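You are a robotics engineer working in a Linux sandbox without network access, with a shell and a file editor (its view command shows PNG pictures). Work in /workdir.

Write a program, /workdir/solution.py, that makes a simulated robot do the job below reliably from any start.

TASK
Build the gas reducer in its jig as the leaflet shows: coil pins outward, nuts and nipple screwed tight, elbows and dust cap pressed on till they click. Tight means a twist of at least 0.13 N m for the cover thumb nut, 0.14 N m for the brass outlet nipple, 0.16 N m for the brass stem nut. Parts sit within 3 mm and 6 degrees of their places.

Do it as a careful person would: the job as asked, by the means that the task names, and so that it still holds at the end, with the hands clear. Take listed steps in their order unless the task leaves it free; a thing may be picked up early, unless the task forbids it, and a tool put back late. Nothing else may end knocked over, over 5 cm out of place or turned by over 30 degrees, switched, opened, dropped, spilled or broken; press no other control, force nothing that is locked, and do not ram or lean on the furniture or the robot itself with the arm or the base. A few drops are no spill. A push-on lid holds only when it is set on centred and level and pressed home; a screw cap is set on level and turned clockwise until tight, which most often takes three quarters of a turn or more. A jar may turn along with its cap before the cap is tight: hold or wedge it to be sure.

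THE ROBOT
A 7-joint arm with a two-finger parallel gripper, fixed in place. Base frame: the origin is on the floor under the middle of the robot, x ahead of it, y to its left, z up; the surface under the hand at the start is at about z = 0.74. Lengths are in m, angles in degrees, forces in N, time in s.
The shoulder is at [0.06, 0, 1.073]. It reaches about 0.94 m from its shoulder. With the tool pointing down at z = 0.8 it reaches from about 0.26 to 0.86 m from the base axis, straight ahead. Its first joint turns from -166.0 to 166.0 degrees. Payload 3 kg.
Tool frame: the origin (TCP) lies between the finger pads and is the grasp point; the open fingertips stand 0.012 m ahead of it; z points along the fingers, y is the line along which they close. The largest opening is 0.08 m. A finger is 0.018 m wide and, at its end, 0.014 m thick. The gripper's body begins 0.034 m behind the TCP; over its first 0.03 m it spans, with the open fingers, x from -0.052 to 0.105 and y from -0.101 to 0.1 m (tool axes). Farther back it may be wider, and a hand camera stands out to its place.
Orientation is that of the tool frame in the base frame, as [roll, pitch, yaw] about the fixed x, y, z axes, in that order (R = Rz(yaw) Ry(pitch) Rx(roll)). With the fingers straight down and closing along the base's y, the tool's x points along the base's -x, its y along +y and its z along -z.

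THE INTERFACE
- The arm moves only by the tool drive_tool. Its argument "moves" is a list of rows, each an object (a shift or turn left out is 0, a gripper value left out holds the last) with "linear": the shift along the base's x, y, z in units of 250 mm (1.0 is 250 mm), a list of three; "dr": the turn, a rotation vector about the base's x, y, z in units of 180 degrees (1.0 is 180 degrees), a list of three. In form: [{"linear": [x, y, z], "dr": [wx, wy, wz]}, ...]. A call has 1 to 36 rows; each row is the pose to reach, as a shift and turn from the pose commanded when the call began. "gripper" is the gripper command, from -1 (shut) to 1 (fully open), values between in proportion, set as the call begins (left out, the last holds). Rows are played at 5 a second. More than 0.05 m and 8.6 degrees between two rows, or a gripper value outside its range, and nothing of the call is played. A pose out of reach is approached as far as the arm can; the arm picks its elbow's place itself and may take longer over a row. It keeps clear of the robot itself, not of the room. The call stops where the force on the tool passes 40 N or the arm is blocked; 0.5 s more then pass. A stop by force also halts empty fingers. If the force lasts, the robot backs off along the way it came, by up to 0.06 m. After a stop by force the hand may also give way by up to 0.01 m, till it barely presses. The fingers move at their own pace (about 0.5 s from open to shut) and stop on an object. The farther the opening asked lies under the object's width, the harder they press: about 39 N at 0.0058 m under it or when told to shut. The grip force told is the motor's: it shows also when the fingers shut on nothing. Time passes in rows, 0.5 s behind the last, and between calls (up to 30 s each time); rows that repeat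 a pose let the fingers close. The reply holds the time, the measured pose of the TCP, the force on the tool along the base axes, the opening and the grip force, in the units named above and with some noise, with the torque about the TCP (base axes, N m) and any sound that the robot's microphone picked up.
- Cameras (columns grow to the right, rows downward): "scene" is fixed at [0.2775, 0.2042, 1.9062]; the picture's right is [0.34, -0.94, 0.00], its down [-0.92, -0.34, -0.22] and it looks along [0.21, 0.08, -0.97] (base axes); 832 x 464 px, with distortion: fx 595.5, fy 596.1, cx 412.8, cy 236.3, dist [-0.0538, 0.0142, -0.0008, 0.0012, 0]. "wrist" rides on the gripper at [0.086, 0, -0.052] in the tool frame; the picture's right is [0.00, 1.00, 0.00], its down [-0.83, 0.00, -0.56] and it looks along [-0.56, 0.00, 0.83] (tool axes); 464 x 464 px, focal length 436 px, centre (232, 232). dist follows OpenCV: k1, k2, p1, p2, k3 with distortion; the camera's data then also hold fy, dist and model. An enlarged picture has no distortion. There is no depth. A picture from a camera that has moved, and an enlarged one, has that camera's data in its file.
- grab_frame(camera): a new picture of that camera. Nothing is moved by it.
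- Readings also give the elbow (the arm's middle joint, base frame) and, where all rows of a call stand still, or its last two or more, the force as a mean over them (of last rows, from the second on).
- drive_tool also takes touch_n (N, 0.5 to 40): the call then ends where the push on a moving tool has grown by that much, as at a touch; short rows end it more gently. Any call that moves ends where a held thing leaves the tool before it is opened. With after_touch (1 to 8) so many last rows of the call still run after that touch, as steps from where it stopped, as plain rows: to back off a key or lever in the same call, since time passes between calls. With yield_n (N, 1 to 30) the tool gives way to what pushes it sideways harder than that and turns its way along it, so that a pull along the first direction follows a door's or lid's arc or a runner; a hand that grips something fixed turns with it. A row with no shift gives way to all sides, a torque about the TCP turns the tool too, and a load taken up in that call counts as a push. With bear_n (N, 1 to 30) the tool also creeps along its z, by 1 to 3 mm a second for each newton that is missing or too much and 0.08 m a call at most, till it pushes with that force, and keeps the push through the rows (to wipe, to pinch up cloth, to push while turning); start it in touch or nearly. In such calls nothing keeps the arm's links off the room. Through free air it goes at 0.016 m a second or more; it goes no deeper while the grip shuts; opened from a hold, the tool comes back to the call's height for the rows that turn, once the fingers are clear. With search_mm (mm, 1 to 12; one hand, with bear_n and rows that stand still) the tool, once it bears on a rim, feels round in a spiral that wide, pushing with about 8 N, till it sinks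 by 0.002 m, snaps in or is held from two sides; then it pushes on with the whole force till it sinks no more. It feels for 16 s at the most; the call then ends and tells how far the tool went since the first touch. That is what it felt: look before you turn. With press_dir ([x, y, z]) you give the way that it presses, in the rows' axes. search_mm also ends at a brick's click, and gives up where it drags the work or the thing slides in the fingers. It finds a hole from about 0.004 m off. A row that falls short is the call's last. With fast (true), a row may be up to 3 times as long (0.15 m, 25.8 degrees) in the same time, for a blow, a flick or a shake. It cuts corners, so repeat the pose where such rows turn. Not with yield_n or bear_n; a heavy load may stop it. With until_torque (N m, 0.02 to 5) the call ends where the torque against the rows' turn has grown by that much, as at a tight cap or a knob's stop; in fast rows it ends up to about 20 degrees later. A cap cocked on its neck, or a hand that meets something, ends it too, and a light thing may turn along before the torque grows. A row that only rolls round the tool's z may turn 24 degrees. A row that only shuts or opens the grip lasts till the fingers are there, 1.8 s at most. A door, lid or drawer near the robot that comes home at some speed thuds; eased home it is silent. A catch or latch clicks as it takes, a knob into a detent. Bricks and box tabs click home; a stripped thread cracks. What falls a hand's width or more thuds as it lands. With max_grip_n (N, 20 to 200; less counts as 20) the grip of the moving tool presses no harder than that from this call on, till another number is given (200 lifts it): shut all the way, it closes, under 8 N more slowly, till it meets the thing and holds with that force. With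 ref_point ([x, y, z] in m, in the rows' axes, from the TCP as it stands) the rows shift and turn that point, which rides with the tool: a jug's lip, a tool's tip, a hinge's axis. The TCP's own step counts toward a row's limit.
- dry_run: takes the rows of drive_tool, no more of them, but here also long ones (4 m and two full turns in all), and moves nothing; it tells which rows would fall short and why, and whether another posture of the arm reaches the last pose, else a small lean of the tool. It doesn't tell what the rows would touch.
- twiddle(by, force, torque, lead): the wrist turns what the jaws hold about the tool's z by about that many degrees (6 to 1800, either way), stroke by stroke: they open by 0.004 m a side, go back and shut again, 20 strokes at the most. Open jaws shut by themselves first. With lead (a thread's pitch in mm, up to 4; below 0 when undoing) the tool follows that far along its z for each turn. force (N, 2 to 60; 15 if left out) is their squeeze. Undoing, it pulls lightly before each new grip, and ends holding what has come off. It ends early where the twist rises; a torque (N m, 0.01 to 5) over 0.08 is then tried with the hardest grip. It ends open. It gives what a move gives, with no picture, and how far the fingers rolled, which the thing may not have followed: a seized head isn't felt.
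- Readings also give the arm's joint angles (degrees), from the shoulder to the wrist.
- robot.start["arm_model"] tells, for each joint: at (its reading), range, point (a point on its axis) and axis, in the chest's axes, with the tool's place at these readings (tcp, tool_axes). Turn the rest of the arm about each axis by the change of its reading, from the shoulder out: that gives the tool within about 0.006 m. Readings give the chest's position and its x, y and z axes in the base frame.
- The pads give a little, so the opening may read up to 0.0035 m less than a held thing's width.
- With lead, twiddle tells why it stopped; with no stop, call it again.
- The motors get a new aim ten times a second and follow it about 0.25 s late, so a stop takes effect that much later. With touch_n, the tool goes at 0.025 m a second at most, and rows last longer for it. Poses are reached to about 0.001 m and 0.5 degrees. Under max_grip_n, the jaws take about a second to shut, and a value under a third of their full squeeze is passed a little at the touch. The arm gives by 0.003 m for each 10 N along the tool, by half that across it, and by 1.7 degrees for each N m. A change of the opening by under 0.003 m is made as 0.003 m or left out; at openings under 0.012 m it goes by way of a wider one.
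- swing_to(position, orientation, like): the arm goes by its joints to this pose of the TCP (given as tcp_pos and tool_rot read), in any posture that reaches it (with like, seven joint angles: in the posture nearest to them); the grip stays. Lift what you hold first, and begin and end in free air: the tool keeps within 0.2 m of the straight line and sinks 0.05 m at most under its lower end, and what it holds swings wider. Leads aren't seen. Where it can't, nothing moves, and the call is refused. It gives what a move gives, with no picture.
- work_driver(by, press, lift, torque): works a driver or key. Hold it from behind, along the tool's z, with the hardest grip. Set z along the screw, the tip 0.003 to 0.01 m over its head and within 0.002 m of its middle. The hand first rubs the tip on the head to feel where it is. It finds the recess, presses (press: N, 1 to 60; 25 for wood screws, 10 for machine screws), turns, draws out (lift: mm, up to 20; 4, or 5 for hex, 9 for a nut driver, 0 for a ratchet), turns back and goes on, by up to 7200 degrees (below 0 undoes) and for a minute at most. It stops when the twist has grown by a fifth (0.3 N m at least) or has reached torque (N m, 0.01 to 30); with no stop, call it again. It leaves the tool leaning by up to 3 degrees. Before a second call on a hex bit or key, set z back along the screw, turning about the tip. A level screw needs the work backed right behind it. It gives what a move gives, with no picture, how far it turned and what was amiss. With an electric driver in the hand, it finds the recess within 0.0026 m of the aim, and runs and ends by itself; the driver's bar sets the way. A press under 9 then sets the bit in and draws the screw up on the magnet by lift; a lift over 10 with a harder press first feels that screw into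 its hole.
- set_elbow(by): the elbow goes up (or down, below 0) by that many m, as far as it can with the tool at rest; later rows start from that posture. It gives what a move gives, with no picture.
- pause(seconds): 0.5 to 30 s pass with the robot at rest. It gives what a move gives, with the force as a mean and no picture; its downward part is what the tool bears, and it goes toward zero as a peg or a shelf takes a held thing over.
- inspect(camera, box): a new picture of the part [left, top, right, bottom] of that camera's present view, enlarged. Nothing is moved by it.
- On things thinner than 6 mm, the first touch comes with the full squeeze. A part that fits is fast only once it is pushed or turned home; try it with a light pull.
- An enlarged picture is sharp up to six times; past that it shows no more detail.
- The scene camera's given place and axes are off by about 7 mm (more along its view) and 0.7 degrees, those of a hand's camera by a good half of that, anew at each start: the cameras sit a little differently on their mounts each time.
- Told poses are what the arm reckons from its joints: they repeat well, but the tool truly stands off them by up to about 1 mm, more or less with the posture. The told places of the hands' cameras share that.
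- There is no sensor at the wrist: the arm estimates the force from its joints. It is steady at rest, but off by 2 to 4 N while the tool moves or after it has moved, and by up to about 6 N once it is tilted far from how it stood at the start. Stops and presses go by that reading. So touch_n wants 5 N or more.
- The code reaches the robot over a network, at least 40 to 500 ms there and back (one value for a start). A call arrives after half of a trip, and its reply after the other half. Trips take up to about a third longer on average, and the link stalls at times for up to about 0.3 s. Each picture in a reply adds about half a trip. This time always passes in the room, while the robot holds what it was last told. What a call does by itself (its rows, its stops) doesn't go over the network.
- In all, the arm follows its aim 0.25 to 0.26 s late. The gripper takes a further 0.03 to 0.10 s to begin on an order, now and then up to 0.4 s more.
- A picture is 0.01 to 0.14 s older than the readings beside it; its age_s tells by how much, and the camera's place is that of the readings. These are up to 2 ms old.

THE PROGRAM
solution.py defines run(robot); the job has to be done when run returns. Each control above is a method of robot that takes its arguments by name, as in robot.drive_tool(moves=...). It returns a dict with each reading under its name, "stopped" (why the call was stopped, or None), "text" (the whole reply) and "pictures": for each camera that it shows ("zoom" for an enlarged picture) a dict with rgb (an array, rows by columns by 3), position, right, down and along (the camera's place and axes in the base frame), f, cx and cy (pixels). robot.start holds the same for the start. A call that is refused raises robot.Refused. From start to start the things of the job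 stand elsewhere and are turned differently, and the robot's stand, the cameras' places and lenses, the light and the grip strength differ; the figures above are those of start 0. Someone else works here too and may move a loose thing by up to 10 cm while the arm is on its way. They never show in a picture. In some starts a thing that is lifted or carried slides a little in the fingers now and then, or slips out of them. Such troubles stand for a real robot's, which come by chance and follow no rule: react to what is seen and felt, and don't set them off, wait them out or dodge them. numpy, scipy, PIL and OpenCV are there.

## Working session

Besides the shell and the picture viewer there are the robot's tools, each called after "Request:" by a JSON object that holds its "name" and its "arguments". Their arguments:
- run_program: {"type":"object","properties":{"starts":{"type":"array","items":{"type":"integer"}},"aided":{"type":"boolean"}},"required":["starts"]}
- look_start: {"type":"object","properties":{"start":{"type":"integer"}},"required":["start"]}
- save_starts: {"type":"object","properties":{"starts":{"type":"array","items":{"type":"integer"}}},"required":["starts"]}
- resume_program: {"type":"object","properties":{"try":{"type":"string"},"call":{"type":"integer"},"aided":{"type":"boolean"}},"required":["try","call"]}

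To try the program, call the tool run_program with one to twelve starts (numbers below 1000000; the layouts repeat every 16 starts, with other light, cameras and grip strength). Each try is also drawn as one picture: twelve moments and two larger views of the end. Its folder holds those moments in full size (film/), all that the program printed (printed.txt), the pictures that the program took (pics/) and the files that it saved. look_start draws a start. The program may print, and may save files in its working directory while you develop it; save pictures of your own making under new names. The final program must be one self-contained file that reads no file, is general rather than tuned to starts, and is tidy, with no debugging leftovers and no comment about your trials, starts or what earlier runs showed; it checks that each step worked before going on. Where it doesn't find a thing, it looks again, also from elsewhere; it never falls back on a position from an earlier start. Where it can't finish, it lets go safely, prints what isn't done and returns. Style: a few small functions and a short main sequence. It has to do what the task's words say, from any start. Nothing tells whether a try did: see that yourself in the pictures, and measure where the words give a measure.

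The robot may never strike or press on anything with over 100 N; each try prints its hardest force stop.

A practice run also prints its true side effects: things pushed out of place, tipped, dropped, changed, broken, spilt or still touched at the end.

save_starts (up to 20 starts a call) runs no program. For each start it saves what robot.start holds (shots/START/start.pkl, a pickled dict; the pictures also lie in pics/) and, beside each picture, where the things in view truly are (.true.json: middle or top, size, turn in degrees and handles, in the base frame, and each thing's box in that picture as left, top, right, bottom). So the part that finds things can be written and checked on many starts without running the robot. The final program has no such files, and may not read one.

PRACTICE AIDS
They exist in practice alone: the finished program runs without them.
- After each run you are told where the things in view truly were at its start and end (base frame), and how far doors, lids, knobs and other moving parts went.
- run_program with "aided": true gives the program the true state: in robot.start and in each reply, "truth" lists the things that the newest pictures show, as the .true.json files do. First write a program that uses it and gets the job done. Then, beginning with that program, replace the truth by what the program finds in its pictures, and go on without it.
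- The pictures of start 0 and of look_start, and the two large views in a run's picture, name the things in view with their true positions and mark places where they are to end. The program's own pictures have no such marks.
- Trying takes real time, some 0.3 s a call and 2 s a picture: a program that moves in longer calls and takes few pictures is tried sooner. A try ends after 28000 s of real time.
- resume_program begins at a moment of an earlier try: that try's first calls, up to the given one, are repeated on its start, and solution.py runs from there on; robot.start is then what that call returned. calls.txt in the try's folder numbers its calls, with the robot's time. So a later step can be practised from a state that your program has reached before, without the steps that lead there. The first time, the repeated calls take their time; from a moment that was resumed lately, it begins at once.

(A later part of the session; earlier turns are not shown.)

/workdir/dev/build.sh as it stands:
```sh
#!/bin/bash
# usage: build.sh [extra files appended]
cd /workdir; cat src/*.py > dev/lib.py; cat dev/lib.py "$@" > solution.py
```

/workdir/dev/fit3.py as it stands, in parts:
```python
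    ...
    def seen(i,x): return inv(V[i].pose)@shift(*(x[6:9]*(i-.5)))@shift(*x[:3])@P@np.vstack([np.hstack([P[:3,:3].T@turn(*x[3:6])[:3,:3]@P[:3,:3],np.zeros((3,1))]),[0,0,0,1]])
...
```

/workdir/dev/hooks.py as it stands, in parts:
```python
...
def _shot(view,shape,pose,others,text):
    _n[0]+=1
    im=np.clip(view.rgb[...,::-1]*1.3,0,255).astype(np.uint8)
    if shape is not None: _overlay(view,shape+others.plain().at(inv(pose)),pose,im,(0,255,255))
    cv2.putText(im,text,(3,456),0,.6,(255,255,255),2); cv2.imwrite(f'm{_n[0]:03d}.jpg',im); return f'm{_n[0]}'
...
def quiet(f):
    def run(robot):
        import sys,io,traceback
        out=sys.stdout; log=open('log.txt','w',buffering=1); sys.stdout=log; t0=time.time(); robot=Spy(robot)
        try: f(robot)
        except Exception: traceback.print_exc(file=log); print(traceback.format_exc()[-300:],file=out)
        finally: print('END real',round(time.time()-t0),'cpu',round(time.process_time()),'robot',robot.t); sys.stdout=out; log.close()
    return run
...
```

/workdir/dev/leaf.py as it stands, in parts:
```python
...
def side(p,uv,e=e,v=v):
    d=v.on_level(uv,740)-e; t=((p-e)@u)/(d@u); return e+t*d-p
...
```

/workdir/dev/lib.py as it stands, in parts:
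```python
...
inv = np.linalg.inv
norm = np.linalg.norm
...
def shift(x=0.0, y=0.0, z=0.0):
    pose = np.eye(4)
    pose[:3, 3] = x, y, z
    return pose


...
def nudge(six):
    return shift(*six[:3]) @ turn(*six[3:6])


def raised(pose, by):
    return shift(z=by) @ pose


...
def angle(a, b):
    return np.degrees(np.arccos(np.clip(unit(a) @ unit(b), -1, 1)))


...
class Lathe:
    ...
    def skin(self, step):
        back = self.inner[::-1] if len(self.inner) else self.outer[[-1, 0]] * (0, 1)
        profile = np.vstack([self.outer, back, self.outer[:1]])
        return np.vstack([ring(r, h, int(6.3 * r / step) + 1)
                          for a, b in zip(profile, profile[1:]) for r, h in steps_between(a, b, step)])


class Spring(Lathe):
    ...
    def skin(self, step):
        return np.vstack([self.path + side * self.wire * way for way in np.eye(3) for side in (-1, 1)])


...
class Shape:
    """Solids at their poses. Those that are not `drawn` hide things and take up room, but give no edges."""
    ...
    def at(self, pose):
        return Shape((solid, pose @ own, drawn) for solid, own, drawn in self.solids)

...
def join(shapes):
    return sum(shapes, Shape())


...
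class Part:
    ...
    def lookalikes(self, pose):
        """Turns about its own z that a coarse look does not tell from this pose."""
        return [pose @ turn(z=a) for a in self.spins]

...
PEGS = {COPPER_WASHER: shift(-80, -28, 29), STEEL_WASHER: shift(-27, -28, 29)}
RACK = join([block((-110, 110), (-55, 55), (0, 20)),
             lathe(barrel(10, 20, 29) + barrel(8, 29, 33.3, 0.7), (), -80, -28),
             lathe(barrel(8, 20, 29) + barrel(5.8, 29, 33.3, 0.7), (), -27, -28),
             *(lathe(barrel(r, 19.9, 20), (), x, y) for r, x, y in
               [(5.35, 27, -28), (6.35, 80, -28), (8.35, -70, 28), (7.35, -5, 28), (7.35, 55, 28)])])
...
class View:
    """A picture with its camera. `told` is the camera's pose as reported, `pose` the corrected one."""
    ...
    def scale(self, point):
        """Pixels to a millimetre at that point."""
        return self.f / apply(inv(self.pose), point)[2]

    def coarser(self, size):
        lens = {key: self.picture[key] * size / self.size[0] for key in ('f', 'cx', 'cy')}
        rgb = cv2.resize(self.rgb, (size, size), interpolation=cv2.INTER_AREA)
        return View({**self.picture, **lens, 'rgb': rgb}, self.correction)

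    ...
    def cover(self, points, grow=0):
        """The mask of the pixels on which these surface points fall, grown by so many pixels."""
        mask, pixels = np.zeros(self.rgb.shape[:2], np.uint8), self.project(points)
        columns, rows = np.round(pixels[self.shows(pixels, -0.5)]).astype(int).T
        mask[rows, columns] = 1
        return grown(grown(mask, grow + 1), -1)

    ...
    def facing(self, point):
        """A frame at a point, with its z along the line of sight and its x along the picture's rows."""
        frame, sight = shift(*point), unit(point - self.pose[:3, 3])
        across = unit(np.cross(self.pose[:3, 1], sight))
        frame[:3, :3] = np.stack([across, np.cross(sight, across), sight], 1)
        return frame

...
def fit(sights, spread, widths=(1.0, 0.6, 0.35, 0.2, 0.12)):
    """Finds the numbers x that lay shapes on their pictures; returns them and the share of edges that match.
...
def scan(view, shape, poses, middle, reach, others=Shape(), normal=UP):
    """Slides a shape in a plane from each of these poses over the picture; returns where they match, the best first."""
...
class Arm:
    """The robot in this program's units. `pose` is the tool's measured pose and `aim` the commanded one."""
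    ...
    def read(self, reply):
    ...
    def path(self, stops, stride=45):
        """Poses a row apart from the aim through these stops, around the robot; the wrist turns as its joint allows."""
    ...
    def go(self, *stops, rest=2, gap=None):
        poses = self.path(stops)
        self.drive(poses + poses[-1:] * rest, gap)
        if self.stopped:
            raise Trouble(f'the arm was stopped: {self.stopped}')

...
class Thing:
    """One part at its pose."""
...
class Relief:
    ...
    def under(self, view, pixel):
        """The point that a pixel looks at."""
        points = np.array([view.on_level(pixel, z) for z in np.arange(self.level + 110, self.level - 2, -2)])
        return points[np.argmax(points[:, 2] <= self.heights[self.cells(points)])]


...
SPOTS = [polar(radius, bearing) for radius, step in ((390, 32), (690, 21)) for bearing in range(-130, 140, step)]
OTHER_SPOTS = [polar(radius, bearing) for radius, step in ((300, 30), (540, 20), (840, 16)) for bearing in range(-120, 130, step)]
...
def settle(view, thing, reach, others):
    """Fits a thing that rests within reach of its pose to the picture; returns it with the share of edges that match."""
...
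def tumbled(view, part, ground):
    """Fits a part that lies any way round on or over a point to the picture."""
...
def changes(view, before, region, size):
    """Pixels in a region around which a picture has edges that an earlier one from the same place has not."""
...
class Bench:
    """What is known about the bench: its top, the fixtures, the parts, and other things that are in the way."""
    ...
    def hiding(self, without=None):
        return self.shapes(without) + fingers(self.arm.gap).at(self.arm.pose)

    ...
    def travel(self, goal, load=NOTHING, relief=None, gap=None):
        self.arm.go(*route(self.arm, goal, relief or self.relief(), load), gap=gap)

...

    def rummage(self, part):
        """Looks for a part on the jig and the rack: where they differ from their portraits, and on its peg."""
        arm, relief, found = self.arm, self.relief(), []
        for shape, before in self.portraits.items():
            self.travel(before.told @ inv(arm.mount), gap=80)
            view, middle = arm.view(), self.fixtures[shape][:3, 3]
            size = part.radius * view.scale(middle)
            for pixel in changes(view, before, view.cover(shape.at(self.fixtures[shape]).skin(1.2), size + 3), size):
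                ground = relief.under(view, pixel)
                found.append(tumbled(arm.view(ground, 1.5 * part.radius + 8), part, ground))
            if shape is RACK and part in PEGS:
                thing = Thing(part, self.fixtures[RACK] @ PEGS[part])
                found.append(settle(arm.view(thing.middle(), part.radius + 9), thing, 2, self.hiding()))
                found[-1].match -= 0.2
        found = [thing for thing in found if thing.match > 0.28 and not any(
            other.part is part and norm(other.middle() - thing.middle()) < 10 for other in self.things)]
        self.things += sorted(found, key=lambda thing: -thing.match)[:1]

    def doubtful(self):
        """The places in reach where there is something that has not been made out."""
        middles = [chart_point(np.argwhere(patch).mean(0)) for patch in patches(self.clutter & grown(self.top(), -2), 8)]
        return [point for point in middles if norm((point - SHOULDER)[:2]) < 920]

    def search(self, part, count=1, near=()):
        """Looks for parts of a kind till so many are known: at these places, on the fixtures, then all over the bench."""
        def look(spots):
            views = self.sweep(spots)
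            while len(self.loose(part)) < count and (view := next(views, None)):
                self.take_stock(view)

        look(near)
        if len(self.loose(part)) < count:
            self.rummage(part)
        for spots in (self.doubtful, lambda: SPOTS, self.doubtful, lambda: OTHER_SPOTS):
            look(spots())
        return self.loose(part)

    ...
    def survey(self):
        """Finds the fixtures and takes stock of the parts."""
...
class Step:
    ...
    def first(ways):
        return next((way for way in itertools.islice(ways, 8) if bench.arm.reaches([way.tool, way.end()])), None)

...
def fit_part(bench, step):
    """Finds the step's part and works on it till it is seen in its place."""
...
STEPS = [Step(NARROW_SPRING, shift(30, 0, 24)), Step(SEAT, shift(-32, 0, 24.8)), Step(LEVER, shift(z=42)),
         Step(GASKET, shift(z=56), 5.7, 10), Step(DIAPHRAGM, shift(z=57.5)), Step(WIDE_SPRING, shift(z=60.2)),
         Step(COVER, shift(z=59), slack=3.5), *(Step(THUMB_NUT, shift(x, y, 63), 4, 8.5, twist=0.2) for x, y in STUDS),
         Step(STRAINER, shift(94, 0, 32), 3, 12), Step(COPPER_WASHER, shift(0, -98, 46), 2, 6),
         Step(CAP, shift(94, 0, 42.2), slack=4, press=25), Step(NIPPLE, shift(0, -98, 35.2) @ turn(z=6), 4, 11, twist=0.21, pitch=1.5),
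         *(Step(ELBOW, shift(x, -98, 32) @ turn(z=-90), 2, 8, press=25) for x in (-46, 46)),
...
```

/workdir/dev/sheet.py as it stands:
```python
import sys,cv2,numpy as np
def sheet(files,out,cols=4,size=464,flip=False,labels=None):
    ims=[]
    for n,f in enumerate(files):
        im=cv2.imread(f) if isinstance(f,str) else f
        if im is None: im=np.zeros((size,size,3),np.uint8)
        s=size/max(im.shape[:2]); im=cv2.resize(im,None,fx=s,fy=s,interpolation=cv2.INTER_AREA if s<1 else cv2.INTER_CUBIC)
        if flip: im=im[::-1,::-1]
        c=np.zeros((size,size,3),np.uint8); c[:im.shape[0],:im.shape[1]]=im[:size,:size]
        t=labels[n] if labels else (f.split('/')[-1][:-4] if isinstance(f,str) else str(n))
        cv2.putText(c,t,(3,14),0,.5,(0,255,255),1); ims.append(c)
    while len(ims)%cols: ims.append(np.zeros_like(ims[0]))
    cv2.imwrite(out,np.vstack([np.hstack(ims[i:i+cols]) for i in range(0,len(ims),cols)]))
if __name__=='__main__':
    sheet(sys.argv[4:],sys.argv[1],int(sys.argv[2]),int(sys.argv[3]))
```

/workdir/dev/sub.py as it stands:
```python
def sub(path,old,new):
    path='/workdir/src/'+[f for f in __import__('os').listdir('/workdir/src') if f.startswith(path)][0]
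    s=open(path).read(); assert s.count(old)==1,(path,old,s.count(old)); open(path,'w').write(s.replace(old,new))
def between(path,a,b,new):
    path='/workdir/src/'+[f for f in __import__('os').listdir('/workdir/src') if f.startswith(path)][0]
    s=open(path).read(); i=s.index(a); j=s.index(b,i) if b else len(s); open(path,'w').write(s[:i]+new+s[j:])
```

```bash
cd /workdir; for s in 6 11; do echo "=== $s"; sed -n '/^survey/,$p' runs/020_start$s/log.txt | cut -c1-220; done
```

```text
=== 6
survey 165.5 missing ['gasket'] extra [] weak []
   m22 d [ 0.73 -0.42 -0.  ] [ 0.   -0.   -0.02] match 0.7
== plan elbow False t 171.6 # 71 at [581. 142. 749.] tilt 90 tool [91. -0. -0.] -> [ 53. 637. 750.] [90. -0.  0.] w 42 e 4.0 cpu 1.0
   m23 look d [ 0.5 -0.3 -0. ] match 0.53
    #75 drive {'touch_n': 8} t 184.0 [581.4 129.2 753.2] F [0.4, -0.5, 0.6] gap 49.0 0.1 j [ 23  33  -7 127  12  20 -86] 
    #76 drive {'gripper': -1.0} t 185.3 [582.  129.3 753.2] F [0.8, -0.8, -0.2] gap 41.2 42.9 j [ 23  33  -7 127  12  20 -86] 
DROP elbow rack [-71.  -0.   0.] [657. 291. 739.]
Trying again, since injected slip.
   m24 changes [(295, 245), (353, 226), (256, 292)]
   m25 tumbled [669. 288. 757.] -> [670. 291. 767.] tilt 90 match 0.55 cpu 15.2
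   m26 tumbled [638. 338. 739.] -> [646. 377. 700.] tilt 7 match 0.19 cpu 13.7
   m27 tumbled [727. 272. 757.] -> [689. 273. 784.] tilt 7 match 0.19 cpu 14.1
   m28 changes [(243, 0), (310, 49), (212, 77)]
   m29 tumbled [442. 295. 743.] -> [451. 309. 773.] tilt 28 match 0.30 cpu 7.8
   m30 tumbled [417. 346. 785.] -> [425. 357. 822.] tilt 20 match 0.23 cpu 13.3
   m31 tumbled [476. 342. 769.] -> [469. 330. 758.] tilt 29 match 0.20 cpu 14.7
   m32 d [-0.13 -0.2  -0.  ] [ 0.   -0.    0.03] match 0.48
   m33 d [0.   0.27 0.01] [ 0.   -0.   -0.07] match 0.69
== plan elbow False t 296.2 # 98 at [670. 291. 767.] tilt 90 NO WAY
== rough [140.  -0.   0.] w 55 e 5.5
   m34 look d [-0.5  0.2 -0. ] match 0.35
    #104 drive {'touch_n': 8} t 310.3 [670.5 285.1 772.2] F [0.9, -0.6, 1.9] gap 61.0 0.1 j [  31   46   -7   96    8   38 -119] 
    #105 drive {'gripper': -1.0} t 312.2 [670.6 284.9 773.1] F [0.7, -0.3, 3.5] gap 33.9 42.9 j [  31   46   -7   96    8   38 -119] 
    #108 drive {'touch_n': 8} t 322.5 [ 69.  648.3 755.2] F [0.0, -0.4, 0.0] gap 33.9 42.5 j [100  46 -11 102  14  34  21] 
 rec m35 [ 80. 643.] 28 ('elbow', 0.59, 'tilt', 90) 3.8
   m36 d [-0.04 -0.18  0.  ] [ 0.   -0.    0.16] match 0.69
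== plan elbow False t 337.9 # 116 at [ 82. 641. 749.] tilt 90 tool [-180.   44.   -8.] -> [766. 222. 747.] [105. -46.  -0.] w 47 e 14.7 cpu 0.2
   m37 look d [-0.7  0.4 -0. ] match 0.61
    #121 drive {'touch_n': 8} t 354.3 [ 68.3 639.4 759.3] F [1.4, -0.2, 1.9] gap 53.8 0.0 j [114  48 -18 102 -50  42 -42] 
    #122 drive {'gripper': -1.0} t 356.2 [ 68.2 639.5 759.4] F [2.2, -0.2, 2.0] gap 45.9 42.4 j [114  48 -18 102 -50  42 -42] 
   m38 hand d [ 0.7 -1.1  0.8] [ 0.1 -0.7 -0.1] drift [-0.5  0.3 -0.6] matches [0.83 0.59 0.58 0.58]
    #127 drive {'touch_n': 8} t 368.9 [755.8 208.4 781.1] F [0.8, 1.5, 0.0] gap 45.9 42.7 j [   2   62    8   70   43   64 -123] 
  lowered True off [-0.2  0.  -0.4] z 7.6
    #130 set_e {'by': 0.2} t 372.6 [755.4 208.5 834.6] F [2.6, 1.9, 0.0] gap 54.9 0.0 j [   2   55    8   74   42   66 -121] out of reach, approached as far as the arm can: row 1
== plan elbow True t 372.6 # 131 at [754. 218. 768.] tilt 0 tool [15. -0. -0.] -> [393. 388. 773.] [45. -0. -0.] w 21.7 e 0.2 cpu 0.2
   m39 look d [-0.3 -0.9 -0. ] match 0.46
    #136 drive {'touch_n': 8} t 386.1 [765.6 221.5 783.6] F [-0.1, -1.9, 0.0] gap 28.3 0.1 j [ 36  60 -26  74  28  53 -15] 
    #137 drive {'gripper': -1.0} t 387.5 [765.7 221.4 783.7] F [-0.1, -1.9, 0.2] gap 21.0 42.6 j [ 36  60 -26  74  28  53 -15] 
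   m40 hand d [ 1.1 -0.6  1.2] [ 0.1  1.  -0.2] drift [-0.3  0.2 -0.3] matches [0.48 0.44 0.46 0.47]
    #141 drive {'touch_n': 8} t 397.4 [393.6 388.2 822.3] F [1.1, -1.5, 0.1] gap 21.0 43.2 j [ 76  22 -24 134  20  26 -10] stopped in row 4: TOUCH
    #142 drive {'bear_n': 8, 'search_mm': 3, 'press_dir': [0, 0, -1]} t 401.6 [393.3 387.5 810.9] F [1.4, -0.5, 2.4] gap 21.0 43.4 j [ 74  24 -22 134  22  24 -11] the tool went since the first touch: [-0.0006, -0.0009, -
  lowered True off [-0.7 -1.3 -0. ] z 33.9
    #143 drive {'bear_n': 25} t 404.8 [393.4 388.1 809.9] F [-4.2, -5.8, 24.2] gap 21.0 43.0 j [ 73  24 -22 134  22  24 -11] heard: snap
   m41 d [ 0.27  0.39 -0.  ] [ 0.   -0.    0.04] match 0.48
   m42 check d [-0.3 -0.2 -0.2] [ 0.  -1.9 -0.5] drift [-0.2  0.4 -0.1] matches [0.46 0.51 0.51 0.51]
DONE elbow 417.7
== plan coil True t 417.7 # 150 at [650. 465. 758.] tilt 0 tool [118.   0.  -0.] -> [424. 497. 785.] [135.   0.  -0.] w 36 e 1.2 cpu 0.2
   m43 look d [-0.6  1.1  0. ] match 0.80
    #154 drive {'touch_n': 8} t 430.8 [652.2 460.9 776.1] F [0.6, -1.1, 0.3] gap 42.8 0.0 j [ 44  60 -10  70  11  51 -85] 
    #155 drive {'gripper': -1.0} t 432.1 [652.2 461.  776.1] F [0.4, -0.5, 0.8] gap 35.6 42.5 j [ 44  60 -10  70  11  51 -85] 
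   m44 hand d [ 0.2 -1.2  0.2] [-0.5 -0.1 -0.1] drift [-0.4  0.3 -0.5] matches [0.35 0.64 0.69 0.69]
    #159 drive {'touch_n': 8} t 443.6 [422.7 496.4 827. ] F [-1.9, 1.4, 0.1] gap 35.6 43.3 j [ 59  32  -6 113   5  35 -84] 
    #160 drive {'touch_n': 8} t 444.8 [423.4 496.8 822. ] F [-2.3, -0.3, 1.6] gap 35.6 43.1 j [ 59  32  -5 113   5  35 -84] 
  lowered True off [ 0.3  0.5 -0.3] z 45.7
   m45 d [ 0.35  0.03 -0.  ] [ 0.   -0.   -0.13] match 0.5
   m46 check d [ 0.2 -0.2  0.2] [-0.  -0.1  0. ] drift [-0.4  0.6 -0.2] matches [0.57 0.74 0.75 0.72]
DONE coil 458.6
== plan steel washer True t 458.6 # 167 at [669. 240. 769.] tilt 0 tool [45.  0.  0.] -> [424. 497. 826.] [45. -0. -0.] w 24 e 1.7 cpu 0.7
   m47 look d [-0.2  0.6  0. ] match 0.82
    #171 drive {'touch_n': 8} t 470.6 [668.7 240.9 777.7] F [1.1, -1.1, 0.8] gap 31.4 0.0 j [ 42  46 -22 100  26  39 -39] 
    #172 drive {'gripper': -1.0} t 472.0 [668.7 240.8 777.8] F [1.2, -1.1, 0.8] gap 22.7 43.0 j [ 42  46 -22 100  26  39 -39] 
DROP steel washer jig [  22. -109.    0.] [434. 331. 739.]
Trying again, since injected slip.
 rec m48 [433. 280.] 13 ('steel washer', 0.6, 'tilt', 0) 1.3
   m49 d [-0.02 -0.08  0.  ] [ 0.   -0.   -0.05] match 0.49
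== plan steel washer False t 490.2 # 181 at [434. 280. 740.] tilt 0 NO WAY
Trying again, since the hand cannot get at the steel washer.
 rec m50 [434. 279.] 13 ('steel washer', 0.63, 'tilt', 0) 1.4
   m51 d [ 0.21 -0.03  0.  ] [-0.   -0.    0.04] match 0.49
== plan steel washer True t 503.9 # 189 at [435. 280. 740.] tilt 0 tool [51. -0. -0.] -> [424. 497. 826.] [45. -0. -0.] w 24 e 2.2 cpu 0.3
   m52 look d [-0.   0.7 -0. ] match 0.74
    #193 drive {'touch_n': 8} t 515.1 [434.5 280.2 752.1] F [1.5, -1.1, 2.3] gap 31.4 0.2 j [ 44  27  -6 140  12  13 -23] 
    #194 drive {'gripper': -1.0} t 516.5 [434.6 280.4 752.1] F [1.5, -1.4, 3.2] gap 21.3 42.8 j [ 44  27  -6 140  12  13 -23] 
   m53 hand d [ 2.5 -0.3 -1.2] [-3.8  0.4  0. ] drift [-0.6  0.7 -0.7] matches [0.5  0.66 0.73 0.75]
    #198 drive {'touch_n': 8} t 524.2 [425.6 499.  839. ] F [0.9, -0.2, 3.5] gap 21.3 42.8 j [ 63  31  -8 112   1  37  10] 
  lowered True off [0.5 0.1 1.2] z 88.2
   m54 d [-0.15 -0.02 -0.  ] [-0.   -0.   -0.01] match 0.5
   m55 check d [-0.8 -0.6 -0.6] [-0.   0.1 -0. ] drift [-0.1  0.2 -0.1] matches [0.62 0.77 0.62 0.71]
DONE steel washer 536.0
END real 657 cpu 196 robot 536.0
=== 11
survey 172.4 missing ['cover'] extra [] weak []
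== plan narrow spring True t 172.4 # 82 at [851. 177. 749.] tilt 0 tool [173.  24.  -0.] -> [446. 333. 764.] [135.  24.  -0.] w 13.5 e 5.3 cpu 0.3
   m22 look d [-0.9  0.4  0. ] match 0.42
    #87 drive {'touch_n': 8} t 184.7 [849.4 178.1 756.4] F [-1.6, 0.5, -1.2] gap 20.4 0.0 j [  20   66   -9   70   -4   22 -152] 
    #88 drive {'gripper': -1.0} t 185.9 [849.3 178.2 756.4] F [-1.5, 0.4, -1.3] gap 12.6 24.0 j [  20   66   -9   70   -4   22 -152] 
DROP narrow spring jig [ 15. -31.   0.] [414. 322. 740.]
Trying again, since injected slip.
    #94 set_e {'by': 0.2} t 197.9 [413.8 321.8 874.2] F [-0.9, -2.0, -2.5] gap 79.9 0.0 j [ 68  19 -31 127  28  60  18] out of reach, approached as far as the arm can: row 1
 rec m23 [1047.  206.] 13 None 1.1
   m24 changes []
   m25 changes [(220, 164), (219, 193), (194, 177)]
   m26 tumbled [412. 323. 764.] -> [412. 323. 782.] tilt 1 match 0.64 cpu 0.9
   m27 tumbled [418. 341. 762.] -> [416. 327. 773.] tilt 64 match 0.17 cpu 0.9
   m28 tumbled [431. 327. 764.] -> [451. 336. 735.] tilt 6 match 0.22 cpu 0.8
   m29 d [-0.13 -0.1  -0.  ] [0.   0.   0.01] match 0.45
== plan narrow spring True t 217.4 # 109 at [412. 323. 782.] tilt 1 tool [94. -0. -0.] -> [446. 333. 764.] [135.  -1.  -0.] w 13.5 e 0.3 cpu 0.3
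   m30 look d [ 0.6 -5.5 -0. ] match 0.31
    #113 drive {'touch_n': 8} t 225.7 [413.1 316.4 808.5] F [-0.9, -0.3, 0.2] gap 20.4 0.0 j [ 68  20 -23 141  21  22 -67] stopped in row 2: TOUCH
Trying again, since the fingers met something on the way to the narrow spring.
   m31 changes []
   m32 changes [(220, 166), (219, 195), (239, 144)]
   m33 tumbled [413. 324. 764.] -> [412. 323. 781.] tilt 1 match 0.65 cpu 0.9
   m34 tumbled [419. 342. 762.] -> [414. 328. 769.] tilt 71 match 0.17 cpu 0.9
   m35 tumbled [397. 313. 762.] -> [403. 303. 727.] tilt 93 match 0.15 cpu 0.8
   m36 d [0.04 0.37 0.  ] [ 0. -0. -0.] match 0.46
== plan narrow spring True t 245.0 # 129 at [412. 323. 781.] tilt 1 tool [94. -0. -0.] -> [447. 333. 764.] [135.  -1.  -0.] w 13.5 e 0.3 cpu 0.3
   m37 look d [ 0.3 -4.7 -0. ] match 0.33
    #133 drive {'touch_n': 8} t 253.4 [413.  318.1 808.6] F [0.7, -0.8, -0.7] gap 20.4 0.1 j [ 62  19 -18 141  16  22 -65] stopped in row 3: TOUCH
Trying again, since the fingers met something on the way to the narrow spring.
   m38 changes []
   m39 changes [(220, 166), (219, 195), (239, 144)]
   m40 tumbled [413. 324. 764.] -> [412. 322. 782.] tilt 1 match 0.64 cpu 0.9
   m41 tumbled [419. 341. 764.] -> [415. 328. 781.] tilt 60 match 0.18 cpu 0.9
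   m42 tumbled [397. 313. 764.] -> [412. 322. 781.] tilt 1 match 0.64 cpu 0.9
   m43 d [ 0.25 -0.33 -0.01] [0.   0.   0.01] match 0.46
== rough [50.  0.  0.] w 16 e 1.6
   m44 look d [-3.9 -4.3  0. ] match 0.30
    #153 drive {'touch_n': 8} t 282.2 [408.4 318.9 790.4] F [-1.3, 0.4, 1.2] gap 22.9 0.0 j [ 60  22 -14 141  17  18 -20] stopped in row 9: TOUCH
Trying again, since the fingers met something on the way to the narrow spring.
   m45 changes []
   m46 changes [(220, 165), (219, 194), (194, 178)]
   m47 tumbled [413. 323. 764.] -> [412. 322. 781.] tilt 1 match 0.64 cpu 0.8
   m48 tumbled [419. 341. 762.] -> [415. 327. 771.] tilt 112 match 0.17 cpu 0.9
   m49 tumbled [432. 327. 764.] -> [453. 335. 726.] tilt 10 match 0.24 cpu 1.0
   m50 d [ 0.29 -0.58 -0.  ] [ 0.  -0.  -0.2] match 0.45
== plan narrow spring True t 300.3 # 169 at [412. 322. 781.] tilt 1 tool [94. -0. -0.] -> [446. 332. 764.] [135.  -1.  -0.] w 13.5 e 0.3 cpu 0.3
   m51 look d [ 0.  -5.1 -0. ] match 0.31
    #173 drive {'touch_n': 8} t 308.9 [412.6 317.1 808.5] F [-0.3, 1.9, -0.8] gap 20.0 0.0 j [ 56  19 -12 142  11  21 -60] stopped in row 3: TOUCH
Trying again, since the fingers met something on the way to the narrow spring.
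   m52 changes []
   m53 changes [(219, 162), (225, 0), (72, 132)]
   m54 tumbled [413. 323. 764.] -> [412. 322. 781.] tilt 1 match 0.65 cpu 0.9
   m55 tumbled [380. 223. 744.] -> [391. 223. 756.] tilt 18 match 0.25 cpu 0.6
   m56 tumbled [492. 282. 784.] -> [488. 289. 806.] tilt 20 match 0.33 cpu 0.9
   m57 d [-0.15  0.1  -0.  ] [ 0.   -0.   -0.01] match 0.45
== plan narrow spring True t 328.2 # 189 at [412. 322. 781.] tilt 1 tool [92. -0. -0.] -> [446. 332. 764.] [135.  -1.  -0.] w 13.5 e 0.4 cpu 0.3
   m58 look d [ 0.1 -5.2 -0. ] match 0.32
    #193 drive {'touch_n': 8} t 336.9 [412.8 317.2 808.5] F [-2.1, -0.2, -0.6] gap 20.0 0.1 j [ 50  18  -7 142   6  20 -55] stopped in row 3: TOUCH
Trying again, since the fingers met something on the way to the narrow spring.
   m59 changes []
   m60 changes [(220, 165), (219, 194), (194, 178)]
   m61 tumbled [413. 323. 764.] -> [412. 322. 781.] tilt 1 match 0.65 cpu 1.0
   m62 tumbled [419. 341. 762.] -> [415. 327. 765.] tilt 73 match 0.16 cpu 1.0
   m63 tumbled [431. 326. 764.] -> [451. 335. 732.] tilt 7 match 0.21 cpu 1.0
   m64 d [ 0.1  -0.   -0.01] [0.   0.   0.02] match 0.45
== plan narrow spring True t 356.8 # 209 at [412. 322. 781.] tilt 1 tool [95. -0. -0.] -> [446. 332. 764.] [135.  -1.  -0.] w 13.5 e 0.3 cpu 0.3
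   m65 look d [ 0.2 -5.1 -0. ] match 0.33
    #213 drive {'touch_n': 8} t 365.1 [412.2 316.9 808.6] F [0.7, 1.5, -1.0] gap 20.4 0.4 j [ 45  18  -2 142   2  20 -54] stopped in row 3: TOUCH
Trying again, since the fingers met something on the way to the narrow spring.
   m66 changes []
   m67 changes [(218, 162), (223, 0), (71, 133)]
   m68 tumbled [413. 322. 762.] -> [412. 322. 782.] tilt 2 match 0.68 cpu 1.0
   m69 tumbled [381. 222. 744.] -> [390. 216. 735.] tilt 18 match 0.21 cpu 0.6
   m70 tumbled [491. 282. 786.] -> [486. 289. 811.] tilt 19 match 0.34 cpu 1.0
   m71 d [-0.09  0.18 -0.  ] [ 0.  0. -0.] match 0.45
== plan narrow spring True t 384.6 # 229 at [412. 322. 782.] tilt 2 tool [94.  0. -0.] -> [446. 332. 764.] [135.  -2.  -0.] w 13.5 e 0.4 cpu 0.3
   m72 look d [ 0.4 -5.4 -0. ] match 0.31
    #233 drive {'touch_n': 8} t 393.7 [412.1 317.2 808.8] F [-2.4, 0.7, -0.5] gap 20.4 0.3 j [ 37  18   4 142  -5  20 -48] stopped in row 3: TOUCH
Trying again, since the fingers met something on the way to the narrow spring.
   m73 changes []
   m74 changes [(219, 162), (225, 0), (71, 134)]
   m75 tumbled [412. 322. 762.] -> [412. 322. 781.] tilt 1 match 0.65 cpu 1.0
   m76 tumbled [380. 222. 744.] -> [386. 231. 755.] tilt 117 match 0.13 cpu 0.7
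   m77 tumbled [492. 282. 784.] -> [487. 289. 805.] tilt 20 match 0.33 cpu 1.0
   m78 d [ 0.18 -0.11 -0.  ] [ 0.    0.   -0.01] match 0.45
== plan narrow spring True t 413.5 # 249 at [412. 322. 781.] tilt 1 tool [94. -0. -0.] -> [446. 332. 764.] [135.  -1.  -0.] w 13.5 e 0.3 cpu 0.3
   m79 look d [ 0.3 -5.  -0. ] match 0.32
    #253 drive {'touch_n': 8} t 422.4 [411.6 317.3 808.6] F [-0.7, -0.3, -1.0] gap 20.0 0.1 j [ 30  18  10 142 -10  20 -44] stopped in row 3: TOUCH
Trying again, since the fingers met something on the way to the narrow spring.
   m80 changes []
   m81 changes [(219, 164), (197, 183), (232, 138)]
   m82 tumbled [413. 323. 762.] -> [412. 322. 782.] tilt 1 match 0.65 cpu 0.8
   m83 tumbled [430. 331. 764.] -> [412. 322. 782.] tilt 2 match 0.68 cpu 0.9
   m84 tumbled [400. 309. 762.] -> [403. 303. 726.] tilt 95 match 0.13 cpu 0.8
   m85 d [-0.07  0.13 -0.  ] [0.   0.   0.04] match 0.45
== plan narrow spring True t 441.7 # 269 at [412. 322. 782.] tilt 2 tool [93.  0. -0.] -> [447. 332. 764.] [135.  -1.  -0.] w 13.5 e 0.4 cpu 0.3
   m86 look d [ 0.2 -5.4 -0. ] match 0.30
    #273 drive {'touch_n': 8} t 450.3 [412.6 317.2 808.6] F [-1.1, -1.2, 3.2] gap 20.0 0.0 j [ 22  19  18 142 -17  21 -39] stopped in row 3: TOUCH
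Trying again, since the fingers met something on the way to the narrow spring.
   m87 changes []
   m88 changes [(220, 164), (212, 192), (191, 166)]
   m89 tumbled [412. 322. 762.] -> [412. 322. 782.] tilt 1 match 0.64 cpu 0.8
   m90 tumbled [423. 339. 762.] -> [414. 326. 780.] tilt 63 match 0.16 cpu 0.8
   m91 tumbled [431. 318. 764.] -> [417. 322. 772.] tilt 50 match 0.16 cpu 0.8
   m92 d [-0.11 -0.08 -0.  ] [ 0.    0.   -0.01] match 0.45
== plan narrow spring True t 469.7 # 289 at [412. 322. 782.] tilt 1 tool [94.  0. -0.] -> [446. 332. 764.] [135.  -1.  -0.] w 13.5 e 0.3 cpu 0.3
   m93 look d [-0.1 -6.4 -0. ] match 0.32
    #293 drive {'touch_n': 8} t 478.1 [411.9 316.  808.7] F [-1.2, 0.5, -0.9] gap 20.4 0.1 j [ 14  20  24 141 -23  22 -35] stopped in row 2: TOUCH
Trying again, since the fingers met something on the way to the narrow spring.
   m94 changes []
   m95 changes [(219, 164), (194, 179), (220, 193)]
   m96 tumbled [413. 323. 762.] -> [412. 322. 781.] tilt 0 match 0.64 cpu 0.8
   m97 tumbled [432. 327. 762.] -> [416. 324. 760.] tilt 61 match 0.19 cpu 0.9
   m98 tumbled [418. 341. 762.] -> [416. 326. 765.] tilt 72 match 0.15 cpu 0.8
   m99 d [ 0.09  0.12 -0.  ] [0. 0. 0.] match 0.45
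== plan narrow spring True t 497.5 # 309 at [412. 322. 781.] tilt 0 tool [92. -0. -0.] -> [447. 332. 764.] [135.   0.  -0.] w 13.5 e 0.3 cpu 0.3
   m100 look d [-0.2 -4.8  0. ] match 0.36
    #313 drive {'touch_n': 8} t 507.2 [412.8 318.8 789.2] F [0.4, 2.1, 1.1] gap 20.0 0.1 j [  9  25  28 139 -34  21 -26] 
    #314 drive {'gripper': -1.0} t 508.4 [412.  318.2 789. ] F [0.2, 0.2, 1.0] gap 12.2 23.9 j [  9  25  28 139 -34  21 -26] 
   m101 hand d [-0.1 -0.5 -0.1] [-0.2 -0.7  0. ] drift [0.  0.3 0. ] matches [0.33 0.32 0.31 0.37]
    #318 drive {'touch_n': 8} t 515.3 [445.6 333.4 797.1] F [-0.4, -0.6, 1.2] gap 12.2 24.6 j [  0  30  36 132 -41  28 -65] stopped in row 3: TOUCH
    #319 drive {'bear_n': 8, 'search_mm': 3, 'press_dir': [0, 0, -1]} t 517.9 [446.7 331.2 789.3] F [-1.6, 0.7, 0.2] gap 12.2 24.0 j [  2  31  35 132 -42  28 -64] the tool went since the first touch: [0.0006, -0.0013, -0
  lowered False off [ 1.  -2.3  8.5] z 32.5
   m102 hand d [ 3.2 -0.6  1.8] [-0.7  2.4 -0.1] drift [-0.2  0.5 -0.2] matches [0.42 0.31 0.39 0.38]
    #323 drive {'touch_n': 8} t 522.6 [443.4 335.6 796.3] F [-1.7, -0.7, -0.9] gap 12.2 23.9 j [ -1  31  37 133 -40  27 -66] stopped in row 3: TOUCH
    #324 drive {'bear_n': 8, 'search_mm': 3, 'press_dir': [0, 0, -1]} t 540.2 [448.  330.9 784.3] F [-0.6, 3.5, 5.7] gap 12.2 23.9 j [  0  32  35 132 -41  25 -66] the tool went since the first touch: [0.0033, -0.0027, -0
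  lowered True off [ 4.8 -3.9  1.6] z 25.6
    #327 set_e {'by': 0.2} t 544.0 [447.5 328.2 811.4] F [-0.8, -0.3, -2.1] gap 21.5 0.0 j [ 21  22  17 136 -13  23 -86] out of reach, approached as far as the arm can: row 1
   m103 d [-2.01  0.88 -0.01] [ 0.   -0.    0.79] match 0.45
   m104 check d [-2.7  0.1  2.9] [ 1.6 -6.4 -0.1] drift [-0.2  0.1 -0.2] matches [0.47 0.32 0.4  0.39]
   m105 check d [ 0.6 -0.2  0.5] [-0.2 -0.1 -0.1] drift [-0.   0.1 -0. ] matches [0.4  0.45 0.51 0.43]
DONE narrow spring 558.6
== plan valve seat True t 558.6 # 334 at [492. 229. 748.] tilt 0 tool [135.  -0.   0.] -> [402. 378. 764.] [136.   0.  -0.] w 16 e 1.2 cpu 0.5
   m106 look d [-0.5  0.4 -0. ] match 0.83
    #338 drive {'touch_n': 8} t 568.1 [491.4 229.7 761.5] F [-1.0, 0.3, -0.4] gap 22.9 0.0 j [ 15  28  10 137 -17  16 -95] 
    #339 drive {'gripper': -1.0} t 569.3 [491.6 229.5 760.4] F [-0.5, 0.7, 0.6] gap 0.0 18.2 j [ 15  28  10 137 -17  16 -94] 
Trying again, since the fingers missed the valve seat.
 rec m107 [494. 199.] 10 ('valve seat', 0.83, 'tilt', 0) 3.4
   m108 d [-0.03 -0.04  0.  ] [-0.    0.    0.01] match 0.45
== plan valve seat True t 583.6 # 348 at [492. 199. 748.] tilt 0 tool [141.  -0.  -0.] -> [402. 378. 764.] [136.   0.  -0.] w 16 e 1.2 cpu 0.4
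   m109 look d [-0.3  0.6 -0. ] match 0.82
    #352 drive {'touch_n': 8} t 593.8 [492.4 198.7 761.4] F [-0.9, -0.8, -1.2] gap 22.9 0.0 j [  10   27   11  139  -19   15 -102] 
    #353 drive {'gripper': -1.0} t 595.0 [492.4 198.7 761.3] F [-0.7, -0.5, -1.2] gap 14.8 23.8 j [  10   27   11  139  -19   15 -102] 
DROP valve seat rack [-77. -12.   0.] [574. 215. 740.]
Trying again, since injected slip.
   m110 changes [(306, 211), (284, 218), (328, 204)]
   m111 tumbled [585. 226. 760.] -> [588. 223. 765.] tilt 69 match 0.74 cpu 1.9
   m112 tumbled [597. 209. 760.] -> [574. 211. 787.] tilt 86 match 0.19 cpu 1.9
   m113 tumbled [574. 242. 760.] -> [580. 259. 743.] tilt 82 match 0.39 cpu 2.0
   m114 changes []
   m115 d [ 0.05 -0.23 -0.01] [ 0.    0.   -0.02] match 0.46
== plan valve seat False t 621.6 # 371 at [588. 223. 765.] tilt 69 tool [ 22. -24.   3.] -> [650. 106. 760.] [45. 45. -0.] w 16 e 13.7 cpu 3.9
   m116 look d [4.  0.8 0. ] match 0.47
    #375 drive {'touch_n': 8} t 635.7 [586.9 223.  777. ] F [-1.2, -1.3, -1.7] gap 22.6 0.1 j [ 25  34   0 134   7 -12   0] 
    #376 drive {'gripper': -1.0} t 636.9 [586.9 223.  777. ] F [-1.1, -1.4, -1.6] gap 14.8 23.7 j [ 25  34   0 134   7 -12   0] 
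   m117 hand d [ 1.6  1.  -3.7] [0.2 0.5 0.2] drift [-0.2  0.  -0.2] matches [0.73 0.45 0.91 0.85]
    #380 drive {'touch_n': 8} t 645.1 [655.6 110.8 775.2] F [0.2, -1.4, 2.8] gap 14.8 23.6 j [ 24  61 -11  70 -11  90 -26] stopped in row 4: TOUCH
  lowered True off [-0.1 -0.3  1.5] z 21.5
== plan valve seat True t 647.1 # 383 at [650. 106. 768.] tilt 0 tool [133.  -0.  -0.] -> [402. 378. 764.] [136.   0.  -0.] w 16 e 1.2 cpu 0.6
   m118 look d [-0.5 -0.3 -0. ] match 0.82
    #388 drive {'touch_n': 8} t 657.8 [649.9 105.7 781.2] F [-0.3, -0.1, -0.9] gap 23.3 0.1 j [  -5   37   14  115  -16   31 -112] 
    #389 drive {'gripper': -1.0} t 659.0 [649.8 105.7 781. ] F [-0.2, 0.0, -1.0] gap 14.8 24.5 j [  -5   37   14  115  -16   31 -112] 
   m119 hand d [ 0.  -0.6 -0. ] [-0.1  0.4  0. ] drift [-0.2 -0.1 -0.2] matches [0.56 0.8  0.8  0.79]
    #393 drive {'touch_n': 8} t 666.9 [401.4 377.7 792.2] F [-0.6, -0.6, -2.0] gap 14.8 23.6 j [ 24  26  21 134 -22  23 -72] stopped in row 5: TOUCH
    #394 drive {'bear_n': 8, 'search_mm': 3, 'press_dir': [0, 0, -1]} t 673.8 [402.8 377.6 785.7] F [-0.1, -1.7, -2.5] gap 14.8 24.0 j [ 24  28  20 133 -23  23 -72] the tool went since the first touch: [0.0012, 0.0, 0.00
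  lowered True off [ 1.2  0.2 -0.2] z 24.5
   m120 d [ 1.91  0.43 -0.01] [ 0.    0.   -0.62] match 0.44
   m121 check d [ 0.1 -0.3  0. ] [ 0.   0.6 -0. ] drift [-0.4 -0.  -0.3] matches [0.53 0.82 0.84 0.85]
DONE valve seat 685.5
END real 861 cpu 198 robot 685.5
```

```bash
cd /workdir && R=runs/020_start11; S=runs/020_start6; python dev/sheet.py /tmp/s.png 4 400 $R/m026.jpg $R/m030.jpg $R/m111.jpg $R/m116.jpg $S/m025.jpg $S/m034.jpg $S/m029.jpg $S/m048.jpg
```

```text
(no output)
```

View /tmp/s.png

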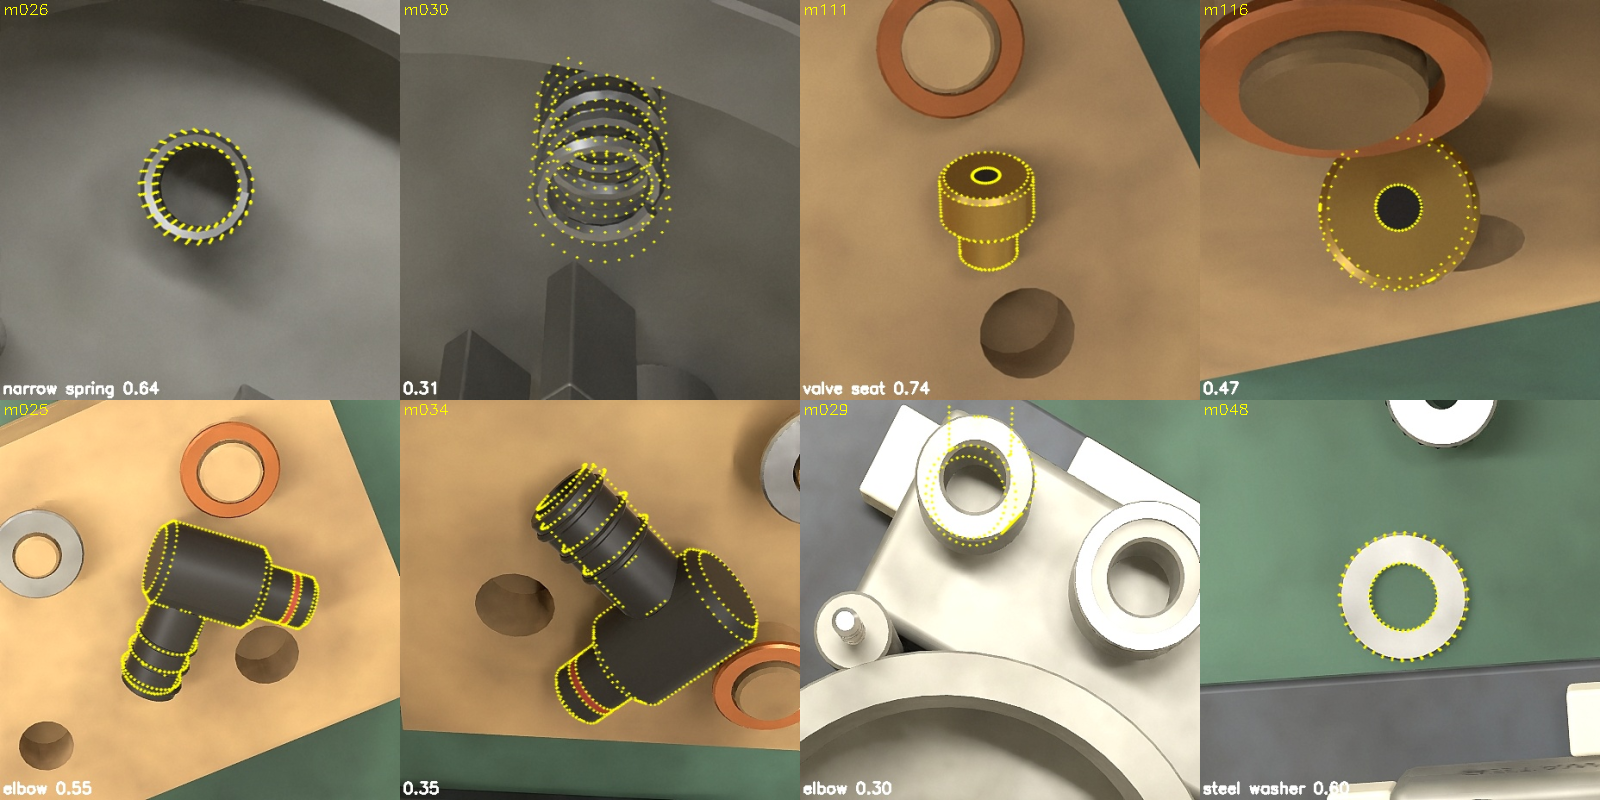

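```bash
cd /workdir && for s in 6 11; do echo "=== $s"; sed -n '1,/^survey/p' runs/020_start$s/log.txt | grep -E "rec|survey" | cut -c1-100; done; python dev/truth.py runs/020_start6 runs/020_start11 2>&1 | tail -8
```

```text
=== 6
 rec m3 [657. 467.] 34 ('coil', 0.67, 'tilt', 0) 2.2
 rec m4 [748. 344.] 34 ('nipple', 0.57, 'tilt', 92) 4.2
 rec m5 [543. 220.] 12 ('thumb nut', 0.61, 'tilt', 0) 2.7
 rec m6 [427. 185.] 42 ('lever', 0.53, 'tilt', 0) 2.3
 rec m7 [539.  60.] 16 ('stem nut', 0.68, 'tilt', 0) 1.0
 rec m8 [321. 298.] 12 ('thumb nut', 0.6, 'tilt', 0) 2.4
 rec m9 [400. 263.] 11 ('thumb nut', 0.69, 'tilt', 0) 2.6
 rec m10 [343. 336.] 13 ('wide spring', 0.47, 'tilt', 0) 2.0
 rec m11 [507. 198.] 11 ('thumb nut', 0.58, 'tilt', 0) 3.2
 rec m12 [582. 141.] 29 ('elbow', 0.65, 'tilt', 90) 5.5
 rec m13 [643.  90.] 19 ('dust cap', 0.6, 'tilt', 0) 1.0
 rec m14 [779.  52.] 14 ('strainer', 0.77, 'tilt', 0) 1.3
 rec m15 [724.  31.] 12 ('valve seat', 0.91, 'tilt', 0) 1.4
 rec m16 [867.  80.] 26 ('elbow', 0.55, 'tilt', 90) 2.8
 rec m17 [306. 375.] 9 ('narrow spring', 0.45, 'tilt', 0) 0.4
 rec m18 [379. 628.] 85 ('diaphragm', 0.75, 'tilt', 0) 0.8
 rec m19 [232. 773.] 82 ('cover', 0.66, 'tilt', 0) 1.6
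survey 165.5 missing ['gasket'] extra [] weak []
=== 11
 rec m3 [492. 228.] 11 ('valve seat', 0.84, 'tilt', 0) 3.2
 rec m4 [527. 251.] 13 ('wide spring', 0.41, 'tilt', 0) 2.2
 rec m5 [272. 213.] 34 ('coil', 0.62, 'tilt', 0) 4.5
 rec m6 [508. 164.] 34 ('nipple', 0.57, 'tilt', 92) 3.0
 rec m7 [438.  31.] 22 ('dust cap', 0.52, 'tilt', 0) 0.9
 rec m8 [494.  38.] 12 ('thumb nut', 0.52, 'tilt', 0) 2.0
 rec m9 [374. 181.] 12 ('thumb nut', 0.48, 'tilt', 0) 3.7
 rec m10 [342. 154.] 9 ('strainer', 0.57, 'tilt', 0) 2.7
 rec m11 [579.  16.] 41 ('lever', 0.49, 'tilt', 0) 1.9
 rec m12 [764. 215.] 26 ('elbow', 0.49, 'tilt', 90) 3.3
 rec m13 [724.  50.] 12 ('thumb nut', 0.59, 'tilt', 0) 1.9
 rec m14 [819. 111.] 12 ('thumb nut', 0.53, 'tilt', 0) 1.7
 rec m15 [852. 178.] 11 ('narrow spring', 0.39, 'tilt', 0) 1.8
 rec m16 [651. -82.] 28 ('elbow', 0.55, 'tilt', 90) 3.9
 rec m17 [712. -11.] 15 ('stem nut', 0.73, 'tilt', 0) 1.6
 rec m18 [179. 442.] 87 ('gasket', 0.72, 'tilt', 0) 3.9
 rec m19 [242. 677.] 82 ('diaphragm', 0.72, 'tilt', 0) 0.5
survey 172.4 missing ['cover'] extra [] weak []
6 rack [707. 241. 739.] -45 jig [495.5 424.6 738.7] -45 ['gasket 999 @[197. 530.]']
11 rack [637. 170. 740.] -45 jig [425.3 354.  739.7] -45 ['cover 999 @[ 50. 549.]']
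```

```bash
cd /workdir && python - <<'EOF'
import sys; sys.path.insert(0,'dev')
from sub import *
between('g','    def rummage(self, part):','    def doubtful(self):','''    def second_look(self, thing, first):
        """One picture leaves open how far away a thing is; this fits it to that one and to a nearer one from the side."""
        part, sight = thing.part, first.facing(thing.middle())
        camera = shift(*thing.middle() - 200 * sight[:3, 2] + 70 * sight[:3, 0] - first.pose[:3, 3]) @ first.pose
        self.travel(camera @ inv(self.arm.mount @ first.correction), gap=80)
        view = self.arm.view(thing.middle(), part.radius + 15)
        poses = [shift(*deeper * sight[:3, 2]) @ pose for deeper in range(-20, 21, 2) for pose in [thing.pose] + part.lookalikes(thing.pose)]
        pose = (scan(view.coarser(160), part.shape, poses, part.middle, 1) + [thing.pose])[0] @ shift(*part.middle)
        x, match = fit([(v, part.shape, lambda x, v=v: inv(v.pose) @ pose @ nudge(x) @ shift(*-part.middle)) for v in (first, view)],
                       (2, 2, 2, 6, 6, 6))
        return Thing(part, pose @ nudge(x) @ shift(*-part.middle), match)

    def rummage(self, part):
        """Looks for a part on the jig and the rack: where they differ from their portraits, and on its peg."""
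        arm, relief, found = self.arm, self.relief(), []
        for shape, before in self.portraits.items():
            self.travel(before.told @ inv(arm.mount), gap=80)
            view, middle = arm.view(), self.fixtures[shape][:3, 3]
            size = part.radius * view.scale(middle)
            for pixel in changes(view, before, view.cover(shape.at(self.fixtures[shape]).skin(1.2), size + 3), size):
                zoom = arm.view(ground := relief.under(view, pixel), 1.5 * part.radius + 8)
                found.append((tumbled(zoom, part, ground), zoom))
            if shape is RACK and part in PEGS:
                thing = Thing(part, self.fixtures[RACK] @ PEGS[part])
                found.append((settle(zoom := arm.view(thing.middle(), part.radius + 9), thing, 2, self.hiding()), zoom))
        for thing, zoom in sorted(found, key=lambda pair: -pair[0].match):
            known = any(other.part is part and norm(other.middle() - thing.middle()) < 12 for other in self.things)
            if thing.match > 0.28 and not known and (thing := self.second_look(thing, zoom)).match > 0.3:
                self.things.append(thing)
                return

''')
sub('g','''        look(near)
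        if len''','''        look(near)
        look(self.doubtful())
        if len''')
sub('g','for spots in (self.doubtful, lambda: SPOTS, self.doubtful, lambda: OTHER_SPOTS):','for spots in (lambda: SPOTS, self.doubtful, lambda: OTHER_SPOTS, self.doubtful):')
EOF
cat >> dev/hooks.py <<'EOF'
_second=Bench.second_look
def _sl(self,thing,first):
    t=_second(self,thing,first); v=View(PICS[-1],self.arm.correction)
    print('  ',_shot(v,t.part.shape,t.pose,Shape(),f'{t.match:.2f}'),'second look',t.middle().round(),'tilt',round(angle(t.pose[:3,2],(0,0,1))),'match %.2f'%t.match); return t
Bench.second_look=_sl
EOF
python - <<'EOF'
import sys; sys.path.insert(0,'/workdir/dev')
import os; os.chdir('/workdir')
os.system('bash dev/build.sh')
import pickle, numpy as np
from lib import *
for r in ('019_start0','019_start3','020_start6','020_start11'):
    s=pickle.load(open(f'runs/{r}/survey.pkl','rb'))['state']
    b=Bench(None); b.bare=s['bare']; b.clutter=s['clutter']
    print(r,[p[:2].round().tolist() for p in b.doubtful()])
EOF
```

```text
019_start0 [[224.0, 485.0]]
019_start3 [[134.0, 491.0]]
020_start6 [[201.0, 531.0]]
020_start11 [[51.0, 551.0]]
```

```bash
cd /workdir && python - <<'EOF'
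import sys; sys.path.insert(0,'dev')
from sub import *
sub('g','''                found.append((settle(zoom := arm.view(thing.middle(), part.radius + 9), thing, 2, self.hiding()), zoom))
''','''                seen = settle(zoom := arm.view(thing.middle(), part.radius + 9), thing, 2, self.hiding())
                found += [(seen, zoom)] * (seen.match > 0.48)
''')
EOF
cat > dev/exp21.py <<'EOF'
def run(robot):
    bench=Bench(Arm(robot)); bench.survey()
    for step in STEPS:
        try: fit_part(bench,step); print('DONE',step.part.name,robot.t)
        except Trouble as t:
            print('FAILED',step.part.name,t)
            bench.arm.go(raised(bench.arm.aim,80),gap=80)
    bench.arm.go(raised(bench.arm.aim,80),gap=80)
run=quiet(run)
EOF
cat > dev/brief.py <<'EOF'
import sys,re
for r in sys.argv[1:]:
    L=open(r+'/log.txt').read().split('\n'); out=[]; last=''
    for l in L:
        if l.startswith('survey'): out.append(l[:150])
        elif l.startswith('== plan'): last=' '.join(l.split()[2:4])+' '+re.search(r'# \d+',l).group(0)
        elif l.startswith(('Trying','FAILED','Stopped','DROP','Looking','END','Traceback','The gas')) or 'Error' in l or 'Refused' in l: out.append(f'[{last}] '+l[:130])
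        elif 'passed' in l and '40' in l or 'blocked' in l: out.append('   force '+l.strip()[:110])
    print('=====',r,'done',sum(l.startswith('DONE') for l in L)); print('\n'.join(out))
EOF
bash dev/build.sh dev/hooks.py dev/exp21.py && python -c "import solution" && cp -r src /tmp/src_021
```

```text
(no output)
```

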